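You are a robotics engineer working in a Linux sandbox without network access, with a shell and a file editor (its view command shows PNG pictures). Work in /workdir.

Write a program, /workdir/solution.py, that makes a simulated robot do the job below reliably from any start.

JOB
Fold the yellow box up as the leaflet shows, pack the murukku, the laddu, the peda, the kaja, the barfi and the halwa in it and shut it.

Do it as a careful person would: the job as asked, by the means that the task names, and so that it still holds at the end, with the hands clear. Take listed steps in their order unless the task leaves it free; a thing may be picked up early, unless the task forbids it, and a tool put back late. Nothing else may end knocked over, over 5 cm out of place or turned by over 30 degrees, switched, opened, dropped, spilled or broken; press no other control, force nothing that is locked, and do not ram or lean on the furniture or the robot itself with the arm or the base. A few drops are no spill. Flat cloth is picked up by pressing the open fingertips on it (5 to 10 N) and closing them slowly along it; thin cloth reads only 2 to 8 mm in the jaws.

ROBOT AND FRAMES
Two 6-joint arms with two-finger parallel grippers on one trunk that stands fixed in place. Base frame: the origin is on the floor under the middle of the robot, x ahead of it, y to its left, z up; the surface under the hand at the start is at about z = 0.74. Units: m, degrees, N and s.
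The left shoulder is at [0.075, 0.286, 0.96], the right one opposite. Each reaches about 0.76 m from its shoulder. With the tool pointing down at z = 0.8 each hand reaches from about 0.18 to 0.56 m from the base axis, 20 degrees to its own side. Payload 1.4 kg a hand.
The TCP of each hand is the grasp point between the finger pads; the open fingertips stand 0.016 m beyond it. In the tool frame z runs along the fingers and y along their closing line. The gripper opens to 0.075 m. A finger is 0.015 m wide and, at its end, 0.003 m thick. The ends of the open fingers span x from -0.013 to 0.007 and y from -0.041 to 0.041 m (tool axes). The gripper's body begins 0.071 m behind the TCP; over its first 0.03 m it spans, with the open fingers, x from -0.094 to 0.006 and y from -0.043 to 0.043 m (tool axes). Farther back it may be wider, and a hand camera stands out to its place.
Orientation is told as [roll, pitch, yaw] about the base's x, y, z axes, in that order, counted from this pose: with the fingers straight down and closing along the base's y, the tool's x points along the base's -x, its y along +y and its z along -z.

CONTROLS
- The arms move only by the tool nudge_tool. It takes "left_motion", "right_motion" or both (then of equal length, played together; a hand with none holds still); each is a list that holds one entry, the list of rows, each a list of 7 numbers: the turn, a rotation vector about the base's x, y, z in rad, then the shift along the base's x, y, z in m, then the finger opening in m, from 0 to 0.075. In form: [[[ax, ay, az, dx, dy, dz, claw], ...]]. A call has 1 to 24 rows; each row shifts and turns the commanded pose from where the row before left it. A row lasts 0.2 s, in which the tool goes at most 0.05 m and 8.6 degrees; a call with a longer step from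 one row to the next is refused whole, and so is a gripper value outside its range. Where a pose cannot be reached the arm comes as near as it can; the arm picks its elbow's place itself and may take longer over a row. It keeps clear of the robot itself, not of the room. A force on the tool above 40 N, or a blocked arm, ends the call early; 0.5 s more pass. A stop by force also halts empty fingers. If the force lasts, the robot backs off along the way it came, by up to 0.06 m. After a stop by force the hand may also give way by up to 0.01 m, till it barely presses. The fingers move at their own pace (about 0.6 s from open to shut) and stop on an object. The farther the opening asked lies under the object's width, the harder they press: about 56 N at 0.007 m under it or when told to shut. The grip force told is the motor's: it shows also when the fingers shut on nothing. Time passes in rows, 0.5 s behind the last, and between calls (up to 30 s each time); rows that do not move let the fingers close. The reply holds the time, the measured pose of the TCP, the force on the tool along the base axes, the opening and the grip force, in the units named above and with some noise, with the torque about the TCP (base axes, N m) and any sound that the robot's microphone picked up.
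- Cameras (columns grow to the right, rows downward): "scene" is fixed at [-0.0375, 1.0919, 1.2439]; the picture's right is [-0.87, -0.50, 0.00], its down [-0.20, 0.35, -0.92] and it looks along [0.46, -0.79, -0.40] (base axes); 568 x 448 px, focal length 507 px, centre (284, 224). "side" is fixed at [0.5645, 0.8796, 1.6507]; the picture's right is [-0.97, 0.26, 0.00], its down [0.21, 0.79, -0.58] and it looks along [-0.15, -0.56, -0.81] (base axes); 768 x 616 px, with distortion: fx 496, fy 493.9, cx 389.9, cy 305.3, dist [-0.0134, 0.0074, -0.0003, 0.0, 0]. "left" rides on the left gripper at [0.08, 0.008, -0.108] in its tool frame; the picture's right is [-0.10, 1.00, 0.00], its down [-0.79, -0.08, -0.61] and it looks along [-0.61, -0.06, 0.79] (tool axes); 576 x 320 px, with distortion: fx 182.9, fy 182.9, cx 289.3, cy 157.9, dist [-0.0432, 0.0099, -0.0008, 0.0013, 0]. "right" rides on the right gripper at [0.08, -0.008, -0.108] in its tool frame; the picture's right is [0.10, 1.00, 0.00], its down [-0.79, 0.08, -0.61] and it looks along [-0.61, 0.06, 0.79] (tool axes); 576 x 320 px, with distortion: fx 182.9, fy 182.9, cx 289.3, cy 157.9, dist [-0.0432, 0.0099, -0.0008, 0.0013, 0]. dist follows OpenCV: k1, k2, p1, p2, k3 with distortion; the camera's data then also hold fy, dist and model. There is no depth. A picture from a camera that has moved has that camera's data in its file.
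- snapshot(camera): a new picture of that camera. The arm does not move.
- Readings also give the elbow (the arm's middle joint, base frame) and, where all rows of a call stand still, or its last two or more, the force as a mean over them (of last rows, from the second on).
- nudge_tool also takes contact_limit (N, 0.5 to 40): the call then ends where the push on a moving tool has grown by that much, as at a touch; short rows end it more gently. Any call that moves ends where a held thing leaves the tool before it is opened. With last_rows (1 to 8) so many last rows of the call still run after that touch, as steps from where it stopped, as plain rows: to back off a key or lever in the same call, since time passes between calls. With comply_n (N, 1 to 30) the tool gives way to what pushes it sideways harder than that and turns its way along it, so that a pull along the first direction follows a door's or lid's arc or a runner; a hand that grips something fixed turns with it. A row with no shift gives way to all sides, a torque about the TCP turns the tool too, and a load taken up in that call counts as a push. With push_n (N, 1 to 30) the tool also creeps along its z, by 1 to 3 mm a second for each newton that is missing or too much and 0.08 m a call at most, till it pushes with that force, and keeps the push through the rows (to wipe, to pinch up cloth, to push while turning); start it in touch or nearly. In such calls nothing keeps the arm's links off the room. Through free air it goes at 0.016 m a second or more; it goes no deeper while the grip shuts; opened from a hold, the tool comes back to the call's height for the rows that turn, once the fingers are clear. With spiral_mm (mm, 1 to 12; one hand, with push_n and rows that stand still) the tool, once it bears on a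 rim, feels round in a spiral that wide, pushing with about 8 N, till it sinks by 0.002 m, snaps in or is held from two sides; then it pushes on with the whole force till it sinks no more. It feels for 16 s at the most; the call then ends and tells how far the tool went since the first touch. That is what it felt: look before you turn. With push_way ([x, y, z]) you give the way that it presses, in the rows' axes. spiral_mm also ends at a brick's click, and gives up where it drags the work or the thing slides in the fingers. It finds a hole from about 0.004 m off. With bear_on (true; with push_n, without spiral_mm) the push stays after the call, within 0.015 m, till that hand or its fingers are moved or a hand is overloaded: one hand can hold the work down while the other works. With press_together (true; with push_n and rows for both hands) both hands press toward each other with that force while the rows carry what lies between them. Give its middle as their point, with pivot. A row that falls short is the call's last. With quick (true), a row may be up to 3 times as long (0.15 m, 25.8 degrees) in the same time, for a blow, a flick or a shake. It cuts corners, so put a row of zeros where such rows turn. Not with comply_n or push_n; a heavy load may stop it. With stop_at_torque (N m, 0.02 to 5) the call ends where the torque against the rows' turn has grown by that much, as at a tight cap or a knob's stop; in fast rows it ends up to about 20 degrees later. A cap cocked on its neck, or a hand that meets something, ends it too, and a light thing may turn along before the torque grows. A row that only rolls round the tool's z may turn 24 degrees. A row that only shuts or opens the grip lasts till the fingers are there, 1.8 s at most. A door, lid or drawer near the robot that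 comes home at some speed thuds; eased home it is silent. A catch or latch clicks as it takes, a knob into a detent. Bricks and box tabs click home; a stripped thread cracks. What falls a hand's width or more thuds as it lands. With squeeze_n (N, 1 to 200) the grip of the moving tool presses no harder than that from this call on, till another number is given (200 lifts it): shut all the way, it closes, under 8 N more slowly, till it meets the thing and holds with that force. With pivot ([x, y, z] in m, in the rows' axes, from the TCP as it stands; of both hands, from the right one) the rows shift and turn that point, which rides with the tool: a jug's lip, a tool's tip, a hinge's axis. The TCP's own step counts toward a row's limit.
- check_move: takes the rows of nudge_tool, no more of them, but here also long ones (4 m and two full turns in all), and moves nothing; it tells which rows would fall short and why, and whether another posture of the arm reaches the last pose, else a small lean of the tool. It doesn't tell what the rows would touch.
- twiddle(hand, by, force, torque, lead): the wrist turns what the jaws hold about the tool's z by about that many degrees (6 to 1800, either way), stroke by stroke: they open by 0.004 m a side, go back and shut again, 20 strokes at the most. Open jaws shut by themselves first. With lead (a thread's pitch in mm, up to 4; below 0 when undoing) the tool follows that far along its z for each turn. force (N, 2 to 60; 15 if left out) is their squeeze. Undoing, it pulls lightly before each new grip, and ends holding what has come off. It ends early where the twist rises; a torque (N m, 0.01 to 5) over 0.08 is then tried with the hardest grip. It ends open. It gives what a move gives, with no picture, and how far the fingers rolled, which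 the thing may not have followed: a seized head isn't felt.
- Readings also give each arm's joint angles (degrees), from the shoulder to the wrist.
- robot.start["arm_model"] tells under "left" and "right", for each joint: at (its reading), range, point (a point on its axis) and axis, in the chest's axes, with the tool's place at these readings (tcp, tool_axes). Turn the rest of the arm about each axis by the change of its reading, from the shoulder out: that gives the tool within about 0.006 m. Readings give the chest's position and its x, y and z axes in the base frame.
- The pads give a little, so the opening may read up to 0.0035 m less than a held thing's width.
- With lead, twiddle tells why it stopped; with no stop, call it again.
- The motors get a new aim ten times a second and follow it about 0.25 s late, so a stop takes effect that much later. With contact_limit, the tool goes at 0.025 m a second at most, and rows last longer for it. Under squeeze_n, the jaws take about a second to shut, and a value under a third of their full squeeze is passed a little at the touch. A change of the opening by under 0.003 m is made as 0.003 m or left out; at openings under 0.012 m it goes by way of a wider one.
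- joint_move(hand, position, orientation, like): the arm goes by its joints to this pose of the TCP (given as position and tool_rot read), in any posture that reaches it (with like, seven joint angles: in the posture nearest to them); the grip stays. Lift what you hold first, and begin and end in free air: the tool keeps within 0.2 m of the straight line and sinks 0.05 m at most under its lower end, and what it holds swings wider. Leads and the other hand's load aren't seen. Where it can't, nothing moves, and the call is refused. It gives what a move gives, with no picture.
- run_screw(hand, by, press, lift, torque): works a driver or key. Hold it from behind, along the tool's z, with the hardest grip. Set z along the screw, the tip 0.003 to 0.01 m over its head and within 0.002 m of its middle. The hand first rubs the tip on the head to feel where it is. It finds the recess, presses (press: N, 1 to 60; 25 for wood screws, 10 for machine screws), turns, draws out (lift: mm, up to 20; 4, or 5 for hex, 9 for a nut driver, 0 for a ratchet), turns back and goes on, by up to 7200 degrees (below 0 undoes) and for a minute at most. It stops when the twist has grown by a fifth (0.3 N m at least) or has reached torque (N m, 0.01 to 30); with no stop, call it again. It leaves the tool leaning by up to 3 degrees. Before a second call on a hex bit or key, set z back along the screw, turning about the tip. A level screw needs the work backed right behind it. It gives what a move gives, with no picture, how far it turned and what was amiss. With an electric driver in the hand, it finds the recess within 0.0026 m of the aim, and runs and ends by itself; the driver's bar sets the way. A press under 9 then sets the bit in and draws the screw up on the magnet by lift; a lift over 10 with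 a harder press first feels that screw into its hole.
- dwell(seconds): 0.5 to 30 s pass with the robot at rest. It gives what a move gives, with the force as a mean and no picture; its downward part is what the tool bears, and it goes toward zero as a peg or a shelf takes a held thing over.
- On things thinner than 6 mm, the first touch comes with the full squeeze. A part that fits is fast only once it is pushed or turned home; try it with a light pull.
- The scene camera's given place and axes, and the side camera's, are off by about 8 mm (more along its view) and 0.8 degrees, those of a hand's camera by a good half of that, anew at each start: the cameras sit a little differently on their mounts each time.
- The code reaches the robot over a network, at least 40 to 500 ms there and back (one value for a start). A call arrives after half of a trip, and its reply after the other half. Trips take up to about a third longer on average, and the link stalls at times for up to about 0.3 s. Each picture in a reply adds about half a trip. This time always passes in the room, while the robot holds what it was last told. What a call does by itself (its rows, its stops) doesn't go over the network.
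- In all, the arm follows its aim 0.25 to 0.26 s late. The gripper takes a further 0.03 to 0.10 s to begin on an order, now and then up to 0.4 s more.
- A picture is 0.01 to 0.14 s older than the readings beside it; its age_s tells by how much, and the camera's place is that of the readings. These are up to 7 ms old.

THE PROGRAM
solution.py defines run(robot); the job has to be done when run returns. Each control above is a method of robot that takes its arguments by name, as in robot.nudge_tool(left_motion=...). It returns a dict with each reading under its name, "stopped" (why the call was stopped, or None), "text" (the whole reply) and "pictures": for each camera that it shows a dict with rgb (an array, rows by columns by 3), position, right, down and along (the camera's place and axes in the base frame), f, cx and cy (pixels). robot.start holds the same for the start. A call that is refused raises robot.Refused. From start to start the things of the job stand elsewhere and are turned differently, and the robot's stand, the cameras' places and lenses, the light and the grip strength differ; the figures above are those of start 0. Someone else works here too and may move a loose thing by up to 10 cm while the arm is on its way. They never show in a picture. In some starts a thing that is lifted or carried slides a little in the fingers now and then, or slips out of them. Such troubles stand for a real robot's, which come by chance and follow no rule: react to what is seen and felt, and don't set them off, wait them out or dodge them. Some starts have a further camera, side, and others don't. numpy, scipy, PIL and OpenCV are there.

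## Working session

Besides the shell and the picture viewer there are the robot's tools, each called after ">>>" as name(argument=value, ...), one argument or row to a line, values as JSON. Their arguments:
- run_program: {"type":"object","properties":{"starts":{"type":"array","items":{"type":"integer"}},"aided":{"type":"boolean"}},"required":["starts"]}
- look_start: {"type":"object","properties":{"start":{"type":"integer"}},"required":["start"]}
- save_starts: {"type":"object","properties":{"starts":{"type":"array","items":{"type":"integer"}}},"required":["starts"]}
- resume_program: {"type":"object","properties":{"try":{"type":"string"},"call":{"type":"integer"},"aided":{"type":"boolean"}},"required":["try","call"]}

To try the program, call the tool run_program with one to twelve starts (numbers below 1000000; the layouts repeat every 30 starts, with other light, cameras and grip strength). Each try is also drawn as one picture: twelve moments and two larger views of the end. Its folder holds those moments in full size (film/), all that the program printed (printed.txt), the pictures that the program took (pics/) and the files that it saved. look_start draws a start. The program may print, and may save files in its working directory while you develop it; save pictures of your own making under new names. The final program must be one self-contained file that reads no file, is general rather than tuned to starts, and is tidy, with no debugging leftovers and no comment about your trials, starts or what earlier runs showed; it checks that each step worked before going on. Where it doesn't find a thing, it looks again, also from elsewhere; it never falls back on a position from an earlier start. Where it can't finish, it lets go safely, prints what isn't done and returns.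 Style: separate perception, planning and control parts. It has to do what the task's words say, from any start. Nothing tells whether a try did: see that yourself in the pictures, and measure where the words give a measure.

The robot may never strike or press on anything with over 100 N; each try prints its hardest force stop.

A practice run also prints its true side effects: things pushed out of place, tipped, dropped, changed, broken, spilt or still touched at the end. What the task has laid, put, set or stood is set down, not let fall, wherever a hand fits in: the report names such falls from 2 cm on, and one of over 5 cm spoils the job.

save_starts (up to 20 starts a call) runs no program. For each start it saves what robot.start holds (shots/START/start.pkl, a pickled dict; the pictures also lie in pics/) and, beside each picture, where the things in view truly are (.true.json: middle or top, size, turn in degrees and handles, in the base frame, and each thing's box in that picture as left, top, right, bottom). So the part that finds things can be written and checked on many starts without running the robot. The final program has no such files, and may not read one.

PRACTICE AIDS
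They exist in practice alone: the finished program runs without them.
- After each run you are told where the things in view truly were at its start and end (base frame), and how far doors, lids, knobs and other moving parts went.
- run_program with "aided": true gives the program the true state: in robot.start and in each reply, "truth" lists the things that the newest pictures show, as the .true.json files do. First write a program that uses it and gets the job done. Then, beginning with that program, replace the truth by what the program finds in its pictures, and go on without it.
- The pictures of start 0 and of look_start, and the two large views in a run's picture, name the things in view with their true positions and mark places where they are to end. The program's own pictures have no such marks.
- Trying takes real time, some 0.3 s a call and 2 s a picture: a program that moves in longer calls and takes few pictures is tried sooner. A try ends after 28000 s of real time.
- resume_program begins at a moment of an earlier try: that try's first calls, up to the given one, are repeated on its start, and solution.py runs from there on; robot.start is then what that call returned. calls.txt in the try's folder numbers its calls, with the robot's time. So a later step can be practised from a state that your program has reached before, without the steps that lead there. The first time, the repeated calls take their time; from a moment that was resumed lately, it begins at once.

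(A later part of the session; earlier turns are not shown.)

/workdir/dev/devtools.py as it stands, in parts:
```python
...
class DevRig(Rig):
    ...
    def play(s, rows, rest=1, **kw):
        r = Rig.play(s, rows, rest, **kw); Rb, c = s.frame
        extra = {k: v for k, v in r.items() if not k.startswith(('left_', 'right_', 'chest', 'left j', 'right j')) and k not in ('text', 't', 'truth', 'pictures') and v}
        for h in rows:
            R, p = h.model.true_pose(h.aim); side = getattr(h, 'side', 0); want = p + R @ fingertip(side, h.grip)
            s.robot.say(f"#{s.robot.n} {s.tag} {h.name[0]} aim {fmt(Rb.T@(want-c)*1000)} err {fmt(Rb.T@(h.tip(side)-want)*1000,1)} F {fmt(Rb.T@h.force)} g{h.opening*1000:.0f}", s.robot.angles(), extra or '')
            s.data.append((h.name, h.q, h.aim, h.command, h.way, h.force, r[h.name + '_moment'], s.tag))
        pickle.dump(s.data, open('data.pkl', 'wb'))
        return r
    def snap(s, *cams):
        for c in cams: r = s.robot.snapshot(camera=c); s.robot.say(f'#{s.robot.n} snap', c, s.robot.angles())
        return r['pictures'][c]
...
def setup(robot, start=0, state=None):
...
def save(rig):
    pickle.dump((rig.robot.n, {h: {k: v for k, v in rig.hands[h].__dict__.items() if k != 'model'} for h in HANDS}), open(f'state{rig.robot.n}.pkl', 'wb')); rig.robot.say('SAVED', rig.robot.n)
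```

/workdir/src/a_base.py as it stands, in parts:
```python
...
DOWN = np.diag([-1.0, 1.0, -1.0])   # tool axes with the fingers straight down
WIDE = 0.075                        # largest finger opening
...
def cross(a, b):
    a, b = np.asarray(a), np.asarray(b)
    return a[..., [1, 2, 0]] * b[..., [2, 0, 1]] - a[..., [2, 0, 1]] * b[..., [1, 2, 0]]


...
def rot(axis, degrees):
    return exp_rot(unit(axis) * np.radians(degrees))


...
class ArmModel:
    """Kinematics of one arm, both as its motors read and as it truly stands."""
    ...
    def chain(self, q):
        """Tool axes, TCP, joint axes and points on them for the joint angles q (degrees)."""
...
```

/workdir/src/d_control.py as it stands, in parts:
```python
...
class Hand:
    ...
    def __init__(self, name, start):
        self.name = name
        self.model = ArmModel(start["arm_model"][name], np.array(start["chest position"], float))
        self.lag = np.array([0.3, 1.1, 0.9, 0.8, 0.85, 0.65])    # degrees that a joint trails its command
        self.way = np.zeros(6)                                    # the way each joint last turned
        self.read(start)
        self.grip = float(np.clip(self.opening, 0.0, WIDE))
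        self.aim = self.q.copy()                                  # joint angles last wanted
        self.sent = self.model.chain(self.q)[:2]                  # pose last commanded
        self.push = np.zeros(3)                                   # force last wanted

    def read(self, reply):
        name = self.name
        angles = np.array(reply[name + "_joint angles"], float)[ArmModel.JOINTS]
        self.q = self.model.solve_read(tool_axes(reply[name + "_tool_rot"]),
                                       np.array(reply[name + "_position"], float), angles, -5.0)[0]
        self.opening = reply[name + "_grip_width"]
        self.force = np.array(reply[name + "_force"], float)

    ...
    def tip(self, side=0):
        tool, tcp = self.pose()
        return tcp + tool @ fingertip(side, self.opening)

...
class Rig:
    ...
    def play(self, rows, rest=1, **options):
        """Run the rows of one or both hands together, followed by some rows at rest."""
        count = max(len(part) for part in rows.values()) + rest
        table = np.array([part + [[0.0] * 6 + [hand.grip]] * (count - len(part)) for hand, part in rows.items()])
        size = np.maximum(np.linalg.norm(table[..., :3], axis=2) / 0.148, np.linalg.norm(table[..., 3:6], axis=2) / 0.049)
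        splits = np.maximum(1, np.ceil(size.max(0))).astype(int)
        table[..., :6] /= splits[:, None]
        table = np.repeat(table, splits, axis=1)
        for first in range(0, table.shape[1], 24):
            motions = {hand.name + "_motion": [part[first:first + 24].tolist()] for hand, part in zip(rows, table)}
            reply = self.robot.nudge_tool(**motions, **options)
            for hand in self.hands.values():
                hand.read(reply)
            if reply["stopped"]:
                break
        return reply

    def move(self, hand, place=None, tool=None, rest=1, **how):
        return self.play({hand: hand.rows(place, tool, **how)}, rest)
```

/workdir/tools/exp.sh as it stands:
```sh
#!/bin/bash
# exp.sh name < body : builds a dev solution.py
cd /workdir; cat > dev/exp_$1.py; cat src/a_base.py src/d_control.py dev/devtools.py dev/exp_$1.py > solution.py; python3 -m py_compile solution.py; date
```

```bash
cd /workdir; ls runs | tail -1; cat $(ls -d runs/* | tail -1)/log.txt | grep -v snap
```

```text
008_start0
#52  r aim -0,-50,5 err -0.7,-4.5,-0.7 F -0,-1,13 g0 | 322,145,0 y-6 t0 ls=1 
#53  l aim -0,152,15 err -2.6,0.7,-1.5 F 2,-0,-0 g75 | 322,145,0 y-6 t0 ls=1 
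#54  l aim 0,152,0 err -1.8,1.4,1.1 F 1,0,4 g75 | 322,145,0 y-6 t0 ls=1 
#55  l aim -0,148,-0 err -1.7,-3.4,1.1 F 1,8,5 g75 | 322,145,0 y-6 t0 ls=1 
#56  l aim -0,148,4 err -2.4,-3.9,-1.5 F 0,7,-2 g75 | 322,144,0 y-6 t0 ls=2 
#57  l aim -0,147,9 err -2.4,-3.5,-2.9 F -0,7,-2 g75 | 322,144,0 y-6 t0 ls=5 
#58  l aim -0,146,13 err -1.7,-3.0,-3.1 F 0,7,-3 g75 | 322,144,1 y-6 t0 ls=10 
#59  l aim -0,145,18 err -2.0,-2.4,-4.6 F -1,7,-5 g75 | 322,144,1 y-6 t0 ls=12 
#60  l aim -0,141,26 err -1.5,0.8,-6.0 F -1,8,-5 g75 | 322,143,3 y-6 t1 ls=14 rs=1 
#61  l aim -0,136,33 err -1.4,5.4,-7.0 F -0,7,-5 g75 | 322,143,5 y-6 t3 bw=1 ls=15 rs=3 
#62  l aim -0,130,39 err -1.3,9.6,-7.0 F -0,6,-4 g75 | 322,143,5 y-6 t3 bw=1 ls=22 rs=3 
#64 rel l aim 0,155,30 err -0.9,-18.9,1.9 F 0,-1,1 g75 | 322,142,1 y-6 t0 ls=6 rs=1 {'stopped': 'stopped in row 4 (right hand): the force on the tool passed its limit at 40 N (the readings are from after the stop); the commanded pose is now the measured one', 'stops so far': '1, the hardest at 40 N', 'stopped in row 4 (right hand)': 'the force on the tool passed its limit at 40 N (the readings are from after the stop); the commanded pose is now the measured one'}
#66 rel l aim -0,155,6 err 3.2,-18.4,9.0 F 1,-0,0 g75 | 322,142,1 y-6 t0 ls=6 rs=1 {'stops so far': '1, the hardest at 40 N'}
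SAVED 66
#67 in l aim -0,135,10 err -1.1,-17.8,5.8 F 1,-0,-1 g75 | 322,142,1 y-6 t0 ls=6 rs=1 {'stops so far': '1, the hardest at 40 N'}
#68 in l aim -0,125,20 err 3.7,-17.1,6.8 F -1,0,-1 g75 | 322,142,0 y-6 t0 ls=6 rs=1 {'stops so far': '1, the hardest at 40 N'}
#69 in l aim -0,110,30 err 4.1,-16.9,6.8 F 1,0,-1 g75 | 322,142,0 y-6 t0 ls=6 rs=1 {'stops so far': '1, the hardest at 40 N'}
#70 in l aim 0,96,30 err 5.8,-4.4,8.8 F -1,7,4 g74 | 322,141,0 y-6 t0 ls=6 rs=1 {'stops so far': '1, the hardest at 40 N'}
#71 rel l aim 0,140,25 err 1.3,-18.0,7.4 F -0,-1,1 g75 | 322,141,0 y-6 t0 ls=6 rs=1 {'stops so far': '1, the hardest at 40 N'}
#72 rel l aim 0,103,30 err 1.0,-17.9,6.2 F 0,-0,1 g75 | 322,141,0 y-6 t0 ls=6 rs=1 {'stops so far': '1, the hardest at 40 N'}
#75 rel l aim 0,150,30 err 6.0,-19.3,6.9 F -2,-2,0 g0 | 322,141,0 y-6 t0 ls=6 rs=1 {'stops so far': '1, the hardest at 40 N'}
#76 in l aim 0,110,35 err 3.2,-18.0,5.8 F 2,1,-0 g0 | 322,141,0 y-6 t0 ls=6 rs=1 {'stops so far': '1, the hardest at 40 N'}
#77 in l aim 0,96,35 err 4.0,-17.6,6.3 F 2,0,-1 g0 | 322,141,0 y-6 t0 ls=6 rs=1 {'stops so far': '1, the hardest at 40 N'}
#78 in l aim 0,85,38 err 3.8,-17.4,6.2 F 2,2,-0 g0 | 322,141,0 y-6 t0 ls=6 rs=1 {'stops so far': '1, the hardest at 40 N'}
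#79 rel l aim -0,135,35 err 4.5,-22.2,8.1 F -1,-1,0 g0 | 322,141,0 y-6 t0 ls=6 rs=1 {'stops so far': '1, the hardest at 40 N'}
#80 in l aim 0,75,38 err 3.3,-17.2,5.0 F 2,1,-1 g0 | 322,141,0 y-6 t0 ls=6 rs=1 {'stops so far': '1, the hardest at 40 N'}
#81 rel l aim -0,135,35 err 4.8,-21.9,8.1 F -2,-1,0 g0 | 322,141,0 y-6 t0 ls=6 rs=1 {'stops so far': '1, the hardest at 40 N'}
#82 in l aim 0,70,33 err 3.6,-17.7,5.9 F 2,2,-1 g0 | 322,141,0 y-6 t0 ls=6 rs=1 {'stops so far': '1, the hardest at 40 N'}
#83 rel l aim -0,135,35 err 5.5,-22.0,8.9 F -2,-1,-0 g0 | 322,141,0 y-6 t0 ls=6 rs=1 {'stops so far': '1, the hardest at 40 N'}
#84 rel l aim -0,135,35 err 5.8,-21.4,9.0 F -2,-1,1 g0 | 322,141,0 y-6 t0 ls=6 rs=1 {'stops so far': '1, the hardest at 40 N'}
SAVED 87
```

```bash
cd /workdir; ls runs/008_start0/film | tr '\n' ' '; tools/mont.py last 'film/*.png' -s 2:8 -c 3 -w 400 -crop 250,80,520,320
```

```text
00_69s.png 01_76s.png 02_82s.png 03_87s.png 04_93s.png 05_99s.png 06_106s.png 07_112s.png 08_119s.png 09_126s.png 10_137s.png 11_139s.png /workdir/runs/008_start0 6
```

View /workdir/view/a.png

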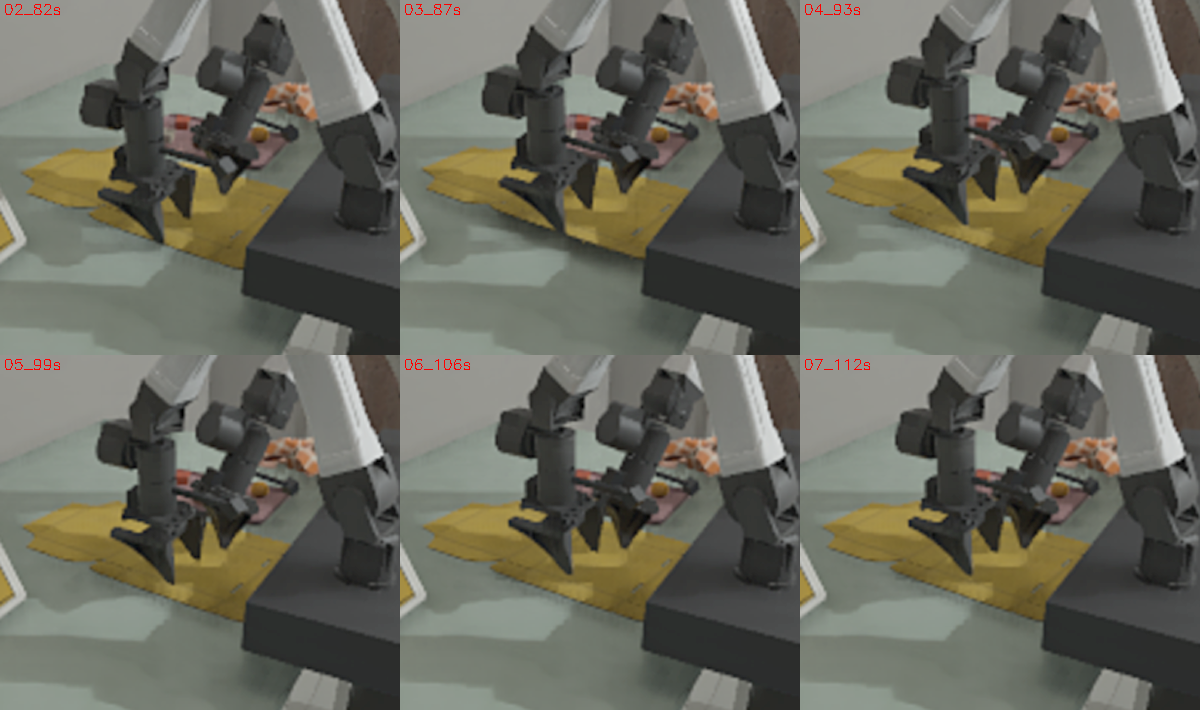

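```bash
cd /workdir
python3 - <<'E'
s=open('src/d_control.py').read()
s=s.replace('''            if reply["stopped"]:
                break
''','''            if reply["stopped"]:
                for hand in self.hands.values():
                    hand.restart()
                break
''')
s=s.replace('''        self.aim = self.q.copy()                                  # joint angles last wanted
''','''        self.restart()

    def restart(self):
        """Take the measured pose as the commanded one, as the robot does after a stop."""
        self.aim = self.q.copy()                                  # joint angles last wanted
''')
open('src/d_control.py','w').write(s)
s=open('dev/devtools.py').read()
s=s.replace("'left j', 'right j'))","'left j', 'right j', 'stops so', 'stopped in'))").replace("{k: v for k, v in r.items() if not k.startswith","{k: str(v)[:90] for k, v in r.items() if not k.startswith")
open('dev/devtools.py','w').write(s)
exec(open('src/a_base.py').read())
import pickle
st=pickle.load(open('shots/0/start.pkl','rb')); D=sum([pickle.load(open(f'runs/{r}_start0/data.pkl','rb'))[:n] for r,n in(('006',99),('007',99),('008',11))],[])
E=[];T=[];W=[]
for h,q,aim,cmd,way,F,M,tag in D:
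    m=ArmModel(st['arm_model'][h],np.array(st['chest position'])); R,t,A,P=m.chain(q); T.append(cross(A,t-P)@F+A@M); E.append(np.radians(q-cmd)); W.append(way)
E=np.array(E);T=np.array(T);W=np.array(W)
for j in range(6):
    A=np.c_[T[:,j],W[:,j],np.ones(len(T))]; x=np.linalg.lstsq(A,E[:,j],rcond=None)[0]; print(j,'kp %.0f lag %.2f off %.2f res %.2f'%(1/x[0],-np.degrees(x[1]),np.degrees(x[2]),np.degrees(np.std(A@x-E[:,j]))),'Trange',T[:,j].min().round(2),T[:,j].max().round(2))
E
tools/exp.sh 4 <<'E'
def run(robot):
    rig, Rb, B = setup(robot, 9); L, R = rig.left, rig.right
    rig.move(L, B(0, 84, 60), Rb @ DOWN, grip=0.068, side=-1)
    rig.move(L, B(0, 84, 12), Rb @ rot(X, -2.5) @ DOWN, side=-1, step=0.01); rig.snap('left')
    rig.move(L, B(0, 84, 3), side=-1, step=0.002)
    rig.move(L, side=-1, push=-14 * Z, count=5); rig.snap('left')
    L.grip = 0.055; rig.tag = 'close'; rig.play({L: []}, rest=3, squeeze_n=9); L.grip = L.opening; rig.snap('left')
    g = L.opening; p = L.tip(-1); p[2] = 0.743
    for a in (3, 8, 14, 20, 27, 34):
        rig.tag = f'roll{a}'; L.grip = g
        rows = L.rows(p, Rb @ rot(X, a) @ DOWN, side=-1, push=-14 * Z, count=3)
        for r in rows: r[6] = 0.055
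        L.grip = 0.055; rig.play({L: rows})
    rig.snap('left'); L.grip = g
    rig.tag = 'rel'; rig.move(L, p, side=-1, count=3); rig.move(L, p + 0.004 * Z, side=-1, grip=WIDE, count=3)
    rig.move(L, B(0, 88, 8), Rb @ DOWN, side=-1, step=0.01); rig.snap('left')
    rig.move(L, B(0, 88, 3), side=-1, push=-8 * Z, count=5)
    save(rig)
    rig.play({L: []}, rest=1, squeeze_n=25)
    for g in (0.06, 0.05, 0.04, 0.03, 0.02, 0.012):
        rig.tag = 'close'; rig.move(L, B(0, 88, 3), side=-1, push=-8 * Z, grip=g, count=2)
    rig.tag = 'rel'; rig.move(L, B(0, 88, 8), side=-1, grip=0.04, count=2); rig.snap('left')
    H = B(0, 96.5, 1.5)
    for a in (90, 105, 115, 125):
        rig.tag = 'pinch'; rig.move(L, H + 0.025 * Z, Rb @ DOWN, step=0.01); rig.move(L, grip=0, count=4)
        rig.tag = f'to{a}'; Q = Rb @ rot(X, a - 90); rig.move(L, H + Q @ (0.025 * Z), Q @ DOWN, step=0.003, count=6, push=-3 * Z)
        rig.tag = 'rel'; rig.move(L, grip=0.05, count=4)
    rig.move(L, B(0, 96, 100), Rb @ DOWN); rig.move(L, rest=20)
    rig.snap('side', 'left'); save(rig)
E
```

```text
0 kp 77 lag 0.26 off -0.05 res 0.20 Trange -2.15 0.74
1 kp 101 lag 1.13 off 0.15 res 0.31 Trange -5.49 1.45
2 kp 118 lag 0.57 off 0.14 res 0.21 Trange -2.84 1.01
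3 kp 61 lag 1.10 off -0.14 res 0.58 Trange -0.62 0.89
4 kp 12 lag 0.48 off 0.06 res 0.77 Trange -0.33 1.49
5 kp 13 lag 0.51 off -0.05 res 0.27 Trange -0.41 0.13
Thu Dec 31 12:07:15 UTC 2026
```

>>> run_program(
  starts=[9],
  aided=true,
)

```text
start 9: the program ran to its end; ended at 92 s after 49 calls; force stops 0; side effects: none; picture: runs/009_start9/film.png
truly, at the start (base frame, m): yellow box middle [0.363, 0.128, 0.741], turned -82.0 degrees; murukku middle [0.351, -0.092, 0.753], turned -106.0 degrees; yellow box inside top [0.364, 0.128, 0.743], turned -82.0 degrees; laddu middle [0.349, -0.181, 0.761], turned -99.0 degrees; peda middle [0.437, -0.093, 0.753], turned -92.0 degrees; kaja middle [0.435, -0.183, 0.753], turned -85.0 degrees; barfi middle [0.523, -0.095, 0.753], turned -78.0 degrees; halwa middle [0.521, -0.185, 0.754], turned -71.0 degrees; yellow box right front ear middle [0.267, -0.008, 0.741], turned to -0.0 degrees (shut 90.0, open 0.0); yellow box front wall middle [0.251, 0.113, 0.741], turned to -0.0 degrees (shut 90.0, open 0.0); yellow box wall top middle [0.223, 0.109, 0.741], turned to -0.0 degrees (shut 90.0, open 0.0); yellow box inner wall middle [0.195, 0.105, 0.741], turned to -0.0 degrees (shut 90.0, open 0.0); yellow box right side middle [0.379, 0.006, 0.741], turned to 0.0 degrees (shut 90.0, open 0.0); pink tray middle [0.436, -0.138, 0.747], turned -91.0 degrees; dishcloth middle [0.356, -0.447, 0.759], its own corners [[0.314, -0.424, 0.741], [0.311, -0.503, 0.747], [0.453, -0.494, 0.742], [0.5, -0.372, 0.741]], 27% lying open; yellow box left front ear middle [0.235, 0.234, 0.741], turned to -0.0 degrees (shut 90.0, open 0.0)
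truly, at the end (base frame, m): yellow box middle [0.364, 0.112, 0.742], turned -83.0 degrees; murukku middle [0.35, -0.098, 0.753], turned -105.0 degrees; yellow box inside top [0.366, 0.113, 0.743], turned -83.0 degrees; laddu middle [0.35, -0.188, 0.761], turned -98.0 degrees; peda middle [0.435, -0.098, 0.753], turned -91.0 degrees; kaja middle [0.436, -0.188, 0.753], turned -84.0 degrees; barfi middle [0.521, -0.098, 0.753], turned -77.0 degrees; halwa middle [0.522, -0.188, 0.754], turned -70.0 degrees; yellow box left side middle [0.35, 0.234, 0.742], turned to 1.5 degrees (shut 90.0, open 0.0); yellow box left front ear middle [0.238, 0.22, 0.742], turned to 0.4 degrees (shut 90.0, open 0.0); yellow box left back ear middle [0.461, 0.247, 0.742], turned to 0.1 degrees (shut 90.0, open 0.0); yellow box front wall middle [0.253, 0.099, 0.742], turned to 0.1 degrees (shut 90.0, open 0.0); yellow box back wall middle [0.476, 0.126, 0.741], turned to -0.0 degrees (shut 90.0, open 0.0); yellow box wall top middle [0.224, 0.095, 0.742], turned to -0.0 degrees (shut 90.0, open 0.0); yellow box inner wall middle [0.196, 0.092, 0.742], turned to -0.0 degrees (shut 90.0, open 0.0); yellow box left lid wing middle [0.572, 0.25, 0.742], turned to 0.0 degrees (shut 90.0, open 0.0)
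truly, parts that move: yellow box right front ear turns from 90 (shut) to 0 (open) degrees: -0 at the start, -0 to -0 on the way, -0 at the end; yellow box front wall turns from 90 (shut) to 0 (open) degrees: -0 at the start, -0 to 0.2 on the way, 0.1 at the end; yellow box wall top turns from 90 (shut) to 0 (open) degrees: -0 at the start, -0 to -0 on the way, -0 at the end; yellow box inner wall turns from 90 (shut) to 0 (open) degrees: -0 at the start, -0 to -0 on the way, -0 at the end; yellow box right side turns from 90 (shut) to 0 (open) degrees: 0 at the start, 0 to 0 on the way, 0 at the end; yellow box left front ear turns from 90 (shut) to 0 (open) degrees: -0 at the start, -0 to 0.4 on the way, 0.4 at the end; yellow box left side turns from 90 (shut) to 0 (open) degrees: 0 at the start, 0 to 11.5 on the way, 1.5 at the end; yellow box left back ear turns from 90 (shut) to 0 (open) degrees: 0 at the start, 0 to 0.1 on the way, 0.1 at the end
```

```bash
cd /workdir; cat $(ls -d runs/* | tail -1)/log.txt | grep -v snap
```

```text
#1  l aim -0,84,60 err 0.8,-0.9,-2.0 F -1,0,1 g68 | 363,128,0 y8 t0  
#2  l aim -0,84,12 err -2.6,-0.9,-0.1 F 0,-0,1 g68 | 363,128,0 y8 t0  
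#4  l aim 0,84,3 err -1.6,-1.2,1.9 F 1,0,5 g68 | 363,128,1 y8 t0  
#5  l aim 0,84,3 err -1.4,0.7,1.1 F -0,-0,21 g68 | 363,128,0 y8 t0  
#7 close l aim 0,91,3 err -1.3,-4.3,1.3 F 0,-1,22 g65 | 363,129,0 y8 t0  
#9 roll3 l aim -1,91,3 err 0.6,-5.7,1.1 F -1,2,17 g64 | 363,129,0 y8 t0 ls=5 
#10 roll8 l aim -1,91,4 err 0.9,-6.0,0.8 F -2,2,15 g64 | 363,129,0 y8 t0 ls=12 
#11 roll14 l aim -1,91,4 err 1.2,-3.7,0.4 F -1,1,15 g56 | 363,128,0 y8 t0 ls=2 
#12 roll20 l aim -1,91,5 err 1.1,-4.2,0.2 F -1,1,16 g56 | 363,128,0 y8 t0 ls=2 
#13 roll27 l aim -1,91,5 err 1.0,-4.9,-0.5 F -3,1,15 g56 | 363,128,0 y8 t0 ls=2 
#14 roll34 l aim -1,90,6 err 1.1,-5.1,-0.9 F -2,1,15 g56 | 363,128,0 y8 t0 ls=2 
#16 rel l aim -1,86,3 err 0.1,0.6,3.8 F -1,0,4 g65 | 363,128,0 y8 t0 ls=2 
#17 rel l aim -1,86,7 err -1.7,1.6,-0.5 F 1,-2,-1 g75 | 362,129,1 y8 t0 ls=2 
#18 rel l aim -0,88,8 err -4.9,0.9,-3.5 F 2,-1,-0 g75 | 362,129,1 y8 t0 ls=2 
#20 rel l aim 0,88,3 err -2.2,0.5,1.5 F -0,1,11 g74 | 362,129,0 y8 t0 ls=2 
SAVED 20
#21 rel l aim 0,88,3 err -2.2,0.5,1.5 F -1,1,12 g74 | 362,129,0 y8 t0 ls=2 
#22 close l aim -0,88,3 err -1.4,2.5,1.4 F -1,2,8 g62 | 361,131,0 y7 t0 ls=2 
#23 close l aim 0,88,3 err -0.7,7.7,1.5 F -2,4,10 g51 | 363,127,0 y8 t0 ls=4 
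#24 close l aim 0,88,3 err -0.4,12.1,2.3 F -0,4,12 g41 | 365,122,1 y8 t0 ls=5 
#25 close l aim 0,88,3 err -0.5,15.8,3.3 F -1,7,12 g37 | 365,122,1 y8 t0 ls=7 
#26 close l aim 0,88,3 err -0.1,15.0,1.6 F -0,3,10 g19 | 365,115,1 y7 t0  
#27 close l aim 0,88,3 err -0.1,15.0,1.5 F -1,4,12 g14 | 365,116,1 y7 t0  
#28 rel l aim -0,88,8 err -3.0,3.5,-2.3 F 1,-2,-2 g40 | 365,112,1 y7 t0 ls=2 
#30 pinch l aim 0,97,27 err 0.3,2.8,-3.3 F 0,1,-2 g40 | 365,112,1 y7 t0 ls=2 
#31 pinch l aim 0,97,27 err 0.3,1.7,-1.7 F 1,0,-1 g0 | 365,112,1 y7 t0 ls=2 
#32 to90 l aim 0,97,27 err 0.8,1.4,-1.7 F 0,-1,-0 g0 | 365,112,1 y7 t0 ls=2 
#33 rel l aim 0,97,27 err 0.4,1.4,-1.4 F 0,1,-2 g50 | 365,112,1 y7 t0 ls=2 
#34 pinch l aim 0,97,27 err 0.6,1.2,-1.3 F 0,0,-0 g50 | 365,112,1 y7 t0 ls=2 
#35 pinch l aim 0,97,27 err 0.7,0.8,-1.1 F -0,-0,-1 g0 | 365,112,1 y7 t0 ls=2 
#36 to105 l aim -0,90,26 err 2.4,-2.2,-4.6 F -2,2,1 g0 | 365,112,1 y7 t0 ls=2 
#37 rel l aim -0,90,26 err -1.3,0.2,-1.9 F -1,1,0 g50 | 365,112,1 y7 t0 ls=2 
#38 pinch l aim 0,97,27 err -2.2,0.0,-2.9 F 2,-0,0 g50 | 365,112,1 y7 t0 ls=2 
#39 pinch l aim 0,97,27 err -2.8,-0.8,-2.6 F 1,-1,-1 g0 | 365,112,1 y7 t0 ls=2 
#40 to115 l aim -0,86,24 err 3.9,-5.6,-5.5 F -2,1,2 g0 | 365,112,1 y7 t0 ls=2 
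#41 rel l aim -0,86,24 err 0.3,0.2,-1.7 F -1,0,0 g50 | 365,112,1 y7 t0 ls=2 
#42 pinch l aim 0,97,27 err -2.3,0.1,-3.7 F 1,-1,0 g50 | 365,112,1 y7 t0 ls=2 
#43 pinch l aim 0,97,27 err -2.5,-0.6,-3.7 F 1,-1,-1 g0 | 365,112,1 y7 t0 ls=2 
#44 to125 l aim -0,82,22 err 4.7,-6.7,-8.2 F -1,2,-0 g0 | 365,112,1 y7 t0 ls=2 
#45 rel l aim -0,82,22 err 4.6,2.7,-0.2 F -0,0,0 g50 | 365,112,0 y7 t0 ls=2 
#46 rel l aim 0,96,100 err -0.1,-1.2,-2.7 F 1,-2,1 g50 | 364,112,1 y7 t0 ls=2 
#47 rel l aim 0,96,100 err -1.1,-0.8,-3.9 F 2,-1,0 g50 | 364,112,1 y7 t0 ls=2 
SAVED 49
```

```bash
cd /workdir && ls -la . src dev tools runs
```

```text
.:
total 64
drwxr-xr-x 11 agent agent  4096 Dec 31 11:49 .
drwxr-xr-x 22 root  root   4096 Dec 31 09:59 ..
drwxr-xr-x  2 agent agent  4096 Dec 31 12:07 __pycache__
drwxr-xr-x  2 agent agent  4096 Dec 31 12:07 dev
drwxr-xr-x  2 agent agent  4096 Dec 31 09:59 pics
drwxr-xr-x 11 agent agent  4096 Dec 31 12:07 runs
drwxr-xr-x 32 agent agent  4096 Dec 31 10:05 shots
-rw-r--r--  1 agent agent 15519 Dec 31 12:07 solution.py
drwxr-xr-x  2 agent agent  4096 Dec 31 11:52 src
drwxr-xr-x  3 agent agent  4096 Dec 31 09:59 start0
drwxr-xr-x  2 agent agent  4096 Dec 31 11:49 tools
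drwxr-xr-x  2 agent agent  4096 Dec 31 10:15 view

dev:
total 72
drwxr-xr-x  2 agent agent 4096 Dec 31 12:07 .
drwxr-xr-x 11 agent agent 4096 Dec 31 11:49 ..
-rw-r--r--  1 agent agent 1215 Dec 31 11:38 ba.py
-rw-r--r--  1 agent agent  629 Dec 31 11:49 cal0.pkl
-rw-r--r--  1 agent agent  629 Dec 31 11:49 cal9.pkl
-rw-r--r--  1 agent agent 3119 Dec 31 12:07 devtools.py
-rw-r--r--  1 agent agent  981 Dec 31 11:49 exp_2.py
-rw-r--r--  1 agent agent 1379 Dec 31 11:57 exp_3.py
-rw-r--r--  1 agent agent 1781 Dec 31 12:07 exp_4.py
-rw-r--r--  1 agent agent 6863 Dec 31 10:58 exp_cal.py
-rw-r--r--  1 agent agent 2449 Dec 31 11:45 kfit.py
-rw-r--r--  1 agent agent 5171 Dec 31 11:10 lib.py
-rw-r--r--  1 agent agent 1532 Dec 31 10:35 lib0.py
-rw-r--r--  1 agent agent 1324 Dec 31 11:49 offcal.py
-rw-r--r--  1 agent agent 4751 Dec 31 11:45 pnp.py

runs:
total 44
drwxr-xr-x 11 agent agent 4096 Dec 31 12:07 .
drwxr-xr-x 11 agent agent 4096 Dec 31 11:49 ..
drwxr-xr-x  4 agent agent 4096 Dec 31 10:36 003_start0
drwxr-xr-x  4 agent agent 4096 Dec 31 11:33 004_start0
drwxr-xr-x  4 agent agent 4096 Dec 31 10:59 004_start13
drwxr-xr-x  4 agent agent 4096 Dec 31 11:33 004_start9
drwxr-xr-x  4 agent agent 4096 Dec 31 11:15 005_start0
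drwxr-xr-x  4 agent agent 4096 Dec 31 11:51 006_start0
drwxr-xr-x  4 agent agent 4096 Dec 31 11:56 007_start0
drwxr-xr-x  4 agent agent 4096 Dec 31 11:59 008_start0
drwxr-xr-x  4 agent agent 4096 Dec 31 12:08 009_start9

src:
total 24
drwxr-xr-x  2 agent agent 4096 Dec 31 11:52 .
drwxr-xr-x 11 agent agent 4096 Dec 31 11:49 ..
-rw-r--r--  1 agent agent 5388 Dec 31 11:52 a_base.py
-rw-r--r--  1 agent agent 5231 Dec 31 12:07 d_control.py

tools:
total 24
drwxr-xr-x  2 agent agent 4096 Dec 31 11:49 .
drwxr-xr-x 11 agent agent 4096 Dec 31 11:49 ..
-rwxr-xr-x  1 agent agent  214 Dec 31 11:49 exp.sh
-rwxr-xr-x  1 agent agent 1470 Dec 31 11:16 mont.py
-rw-r--r--  1 agent agent 1178 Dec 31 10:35 rect.py
-rw-r--r--  1 agent agent  646 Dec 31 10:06 summ.py
```

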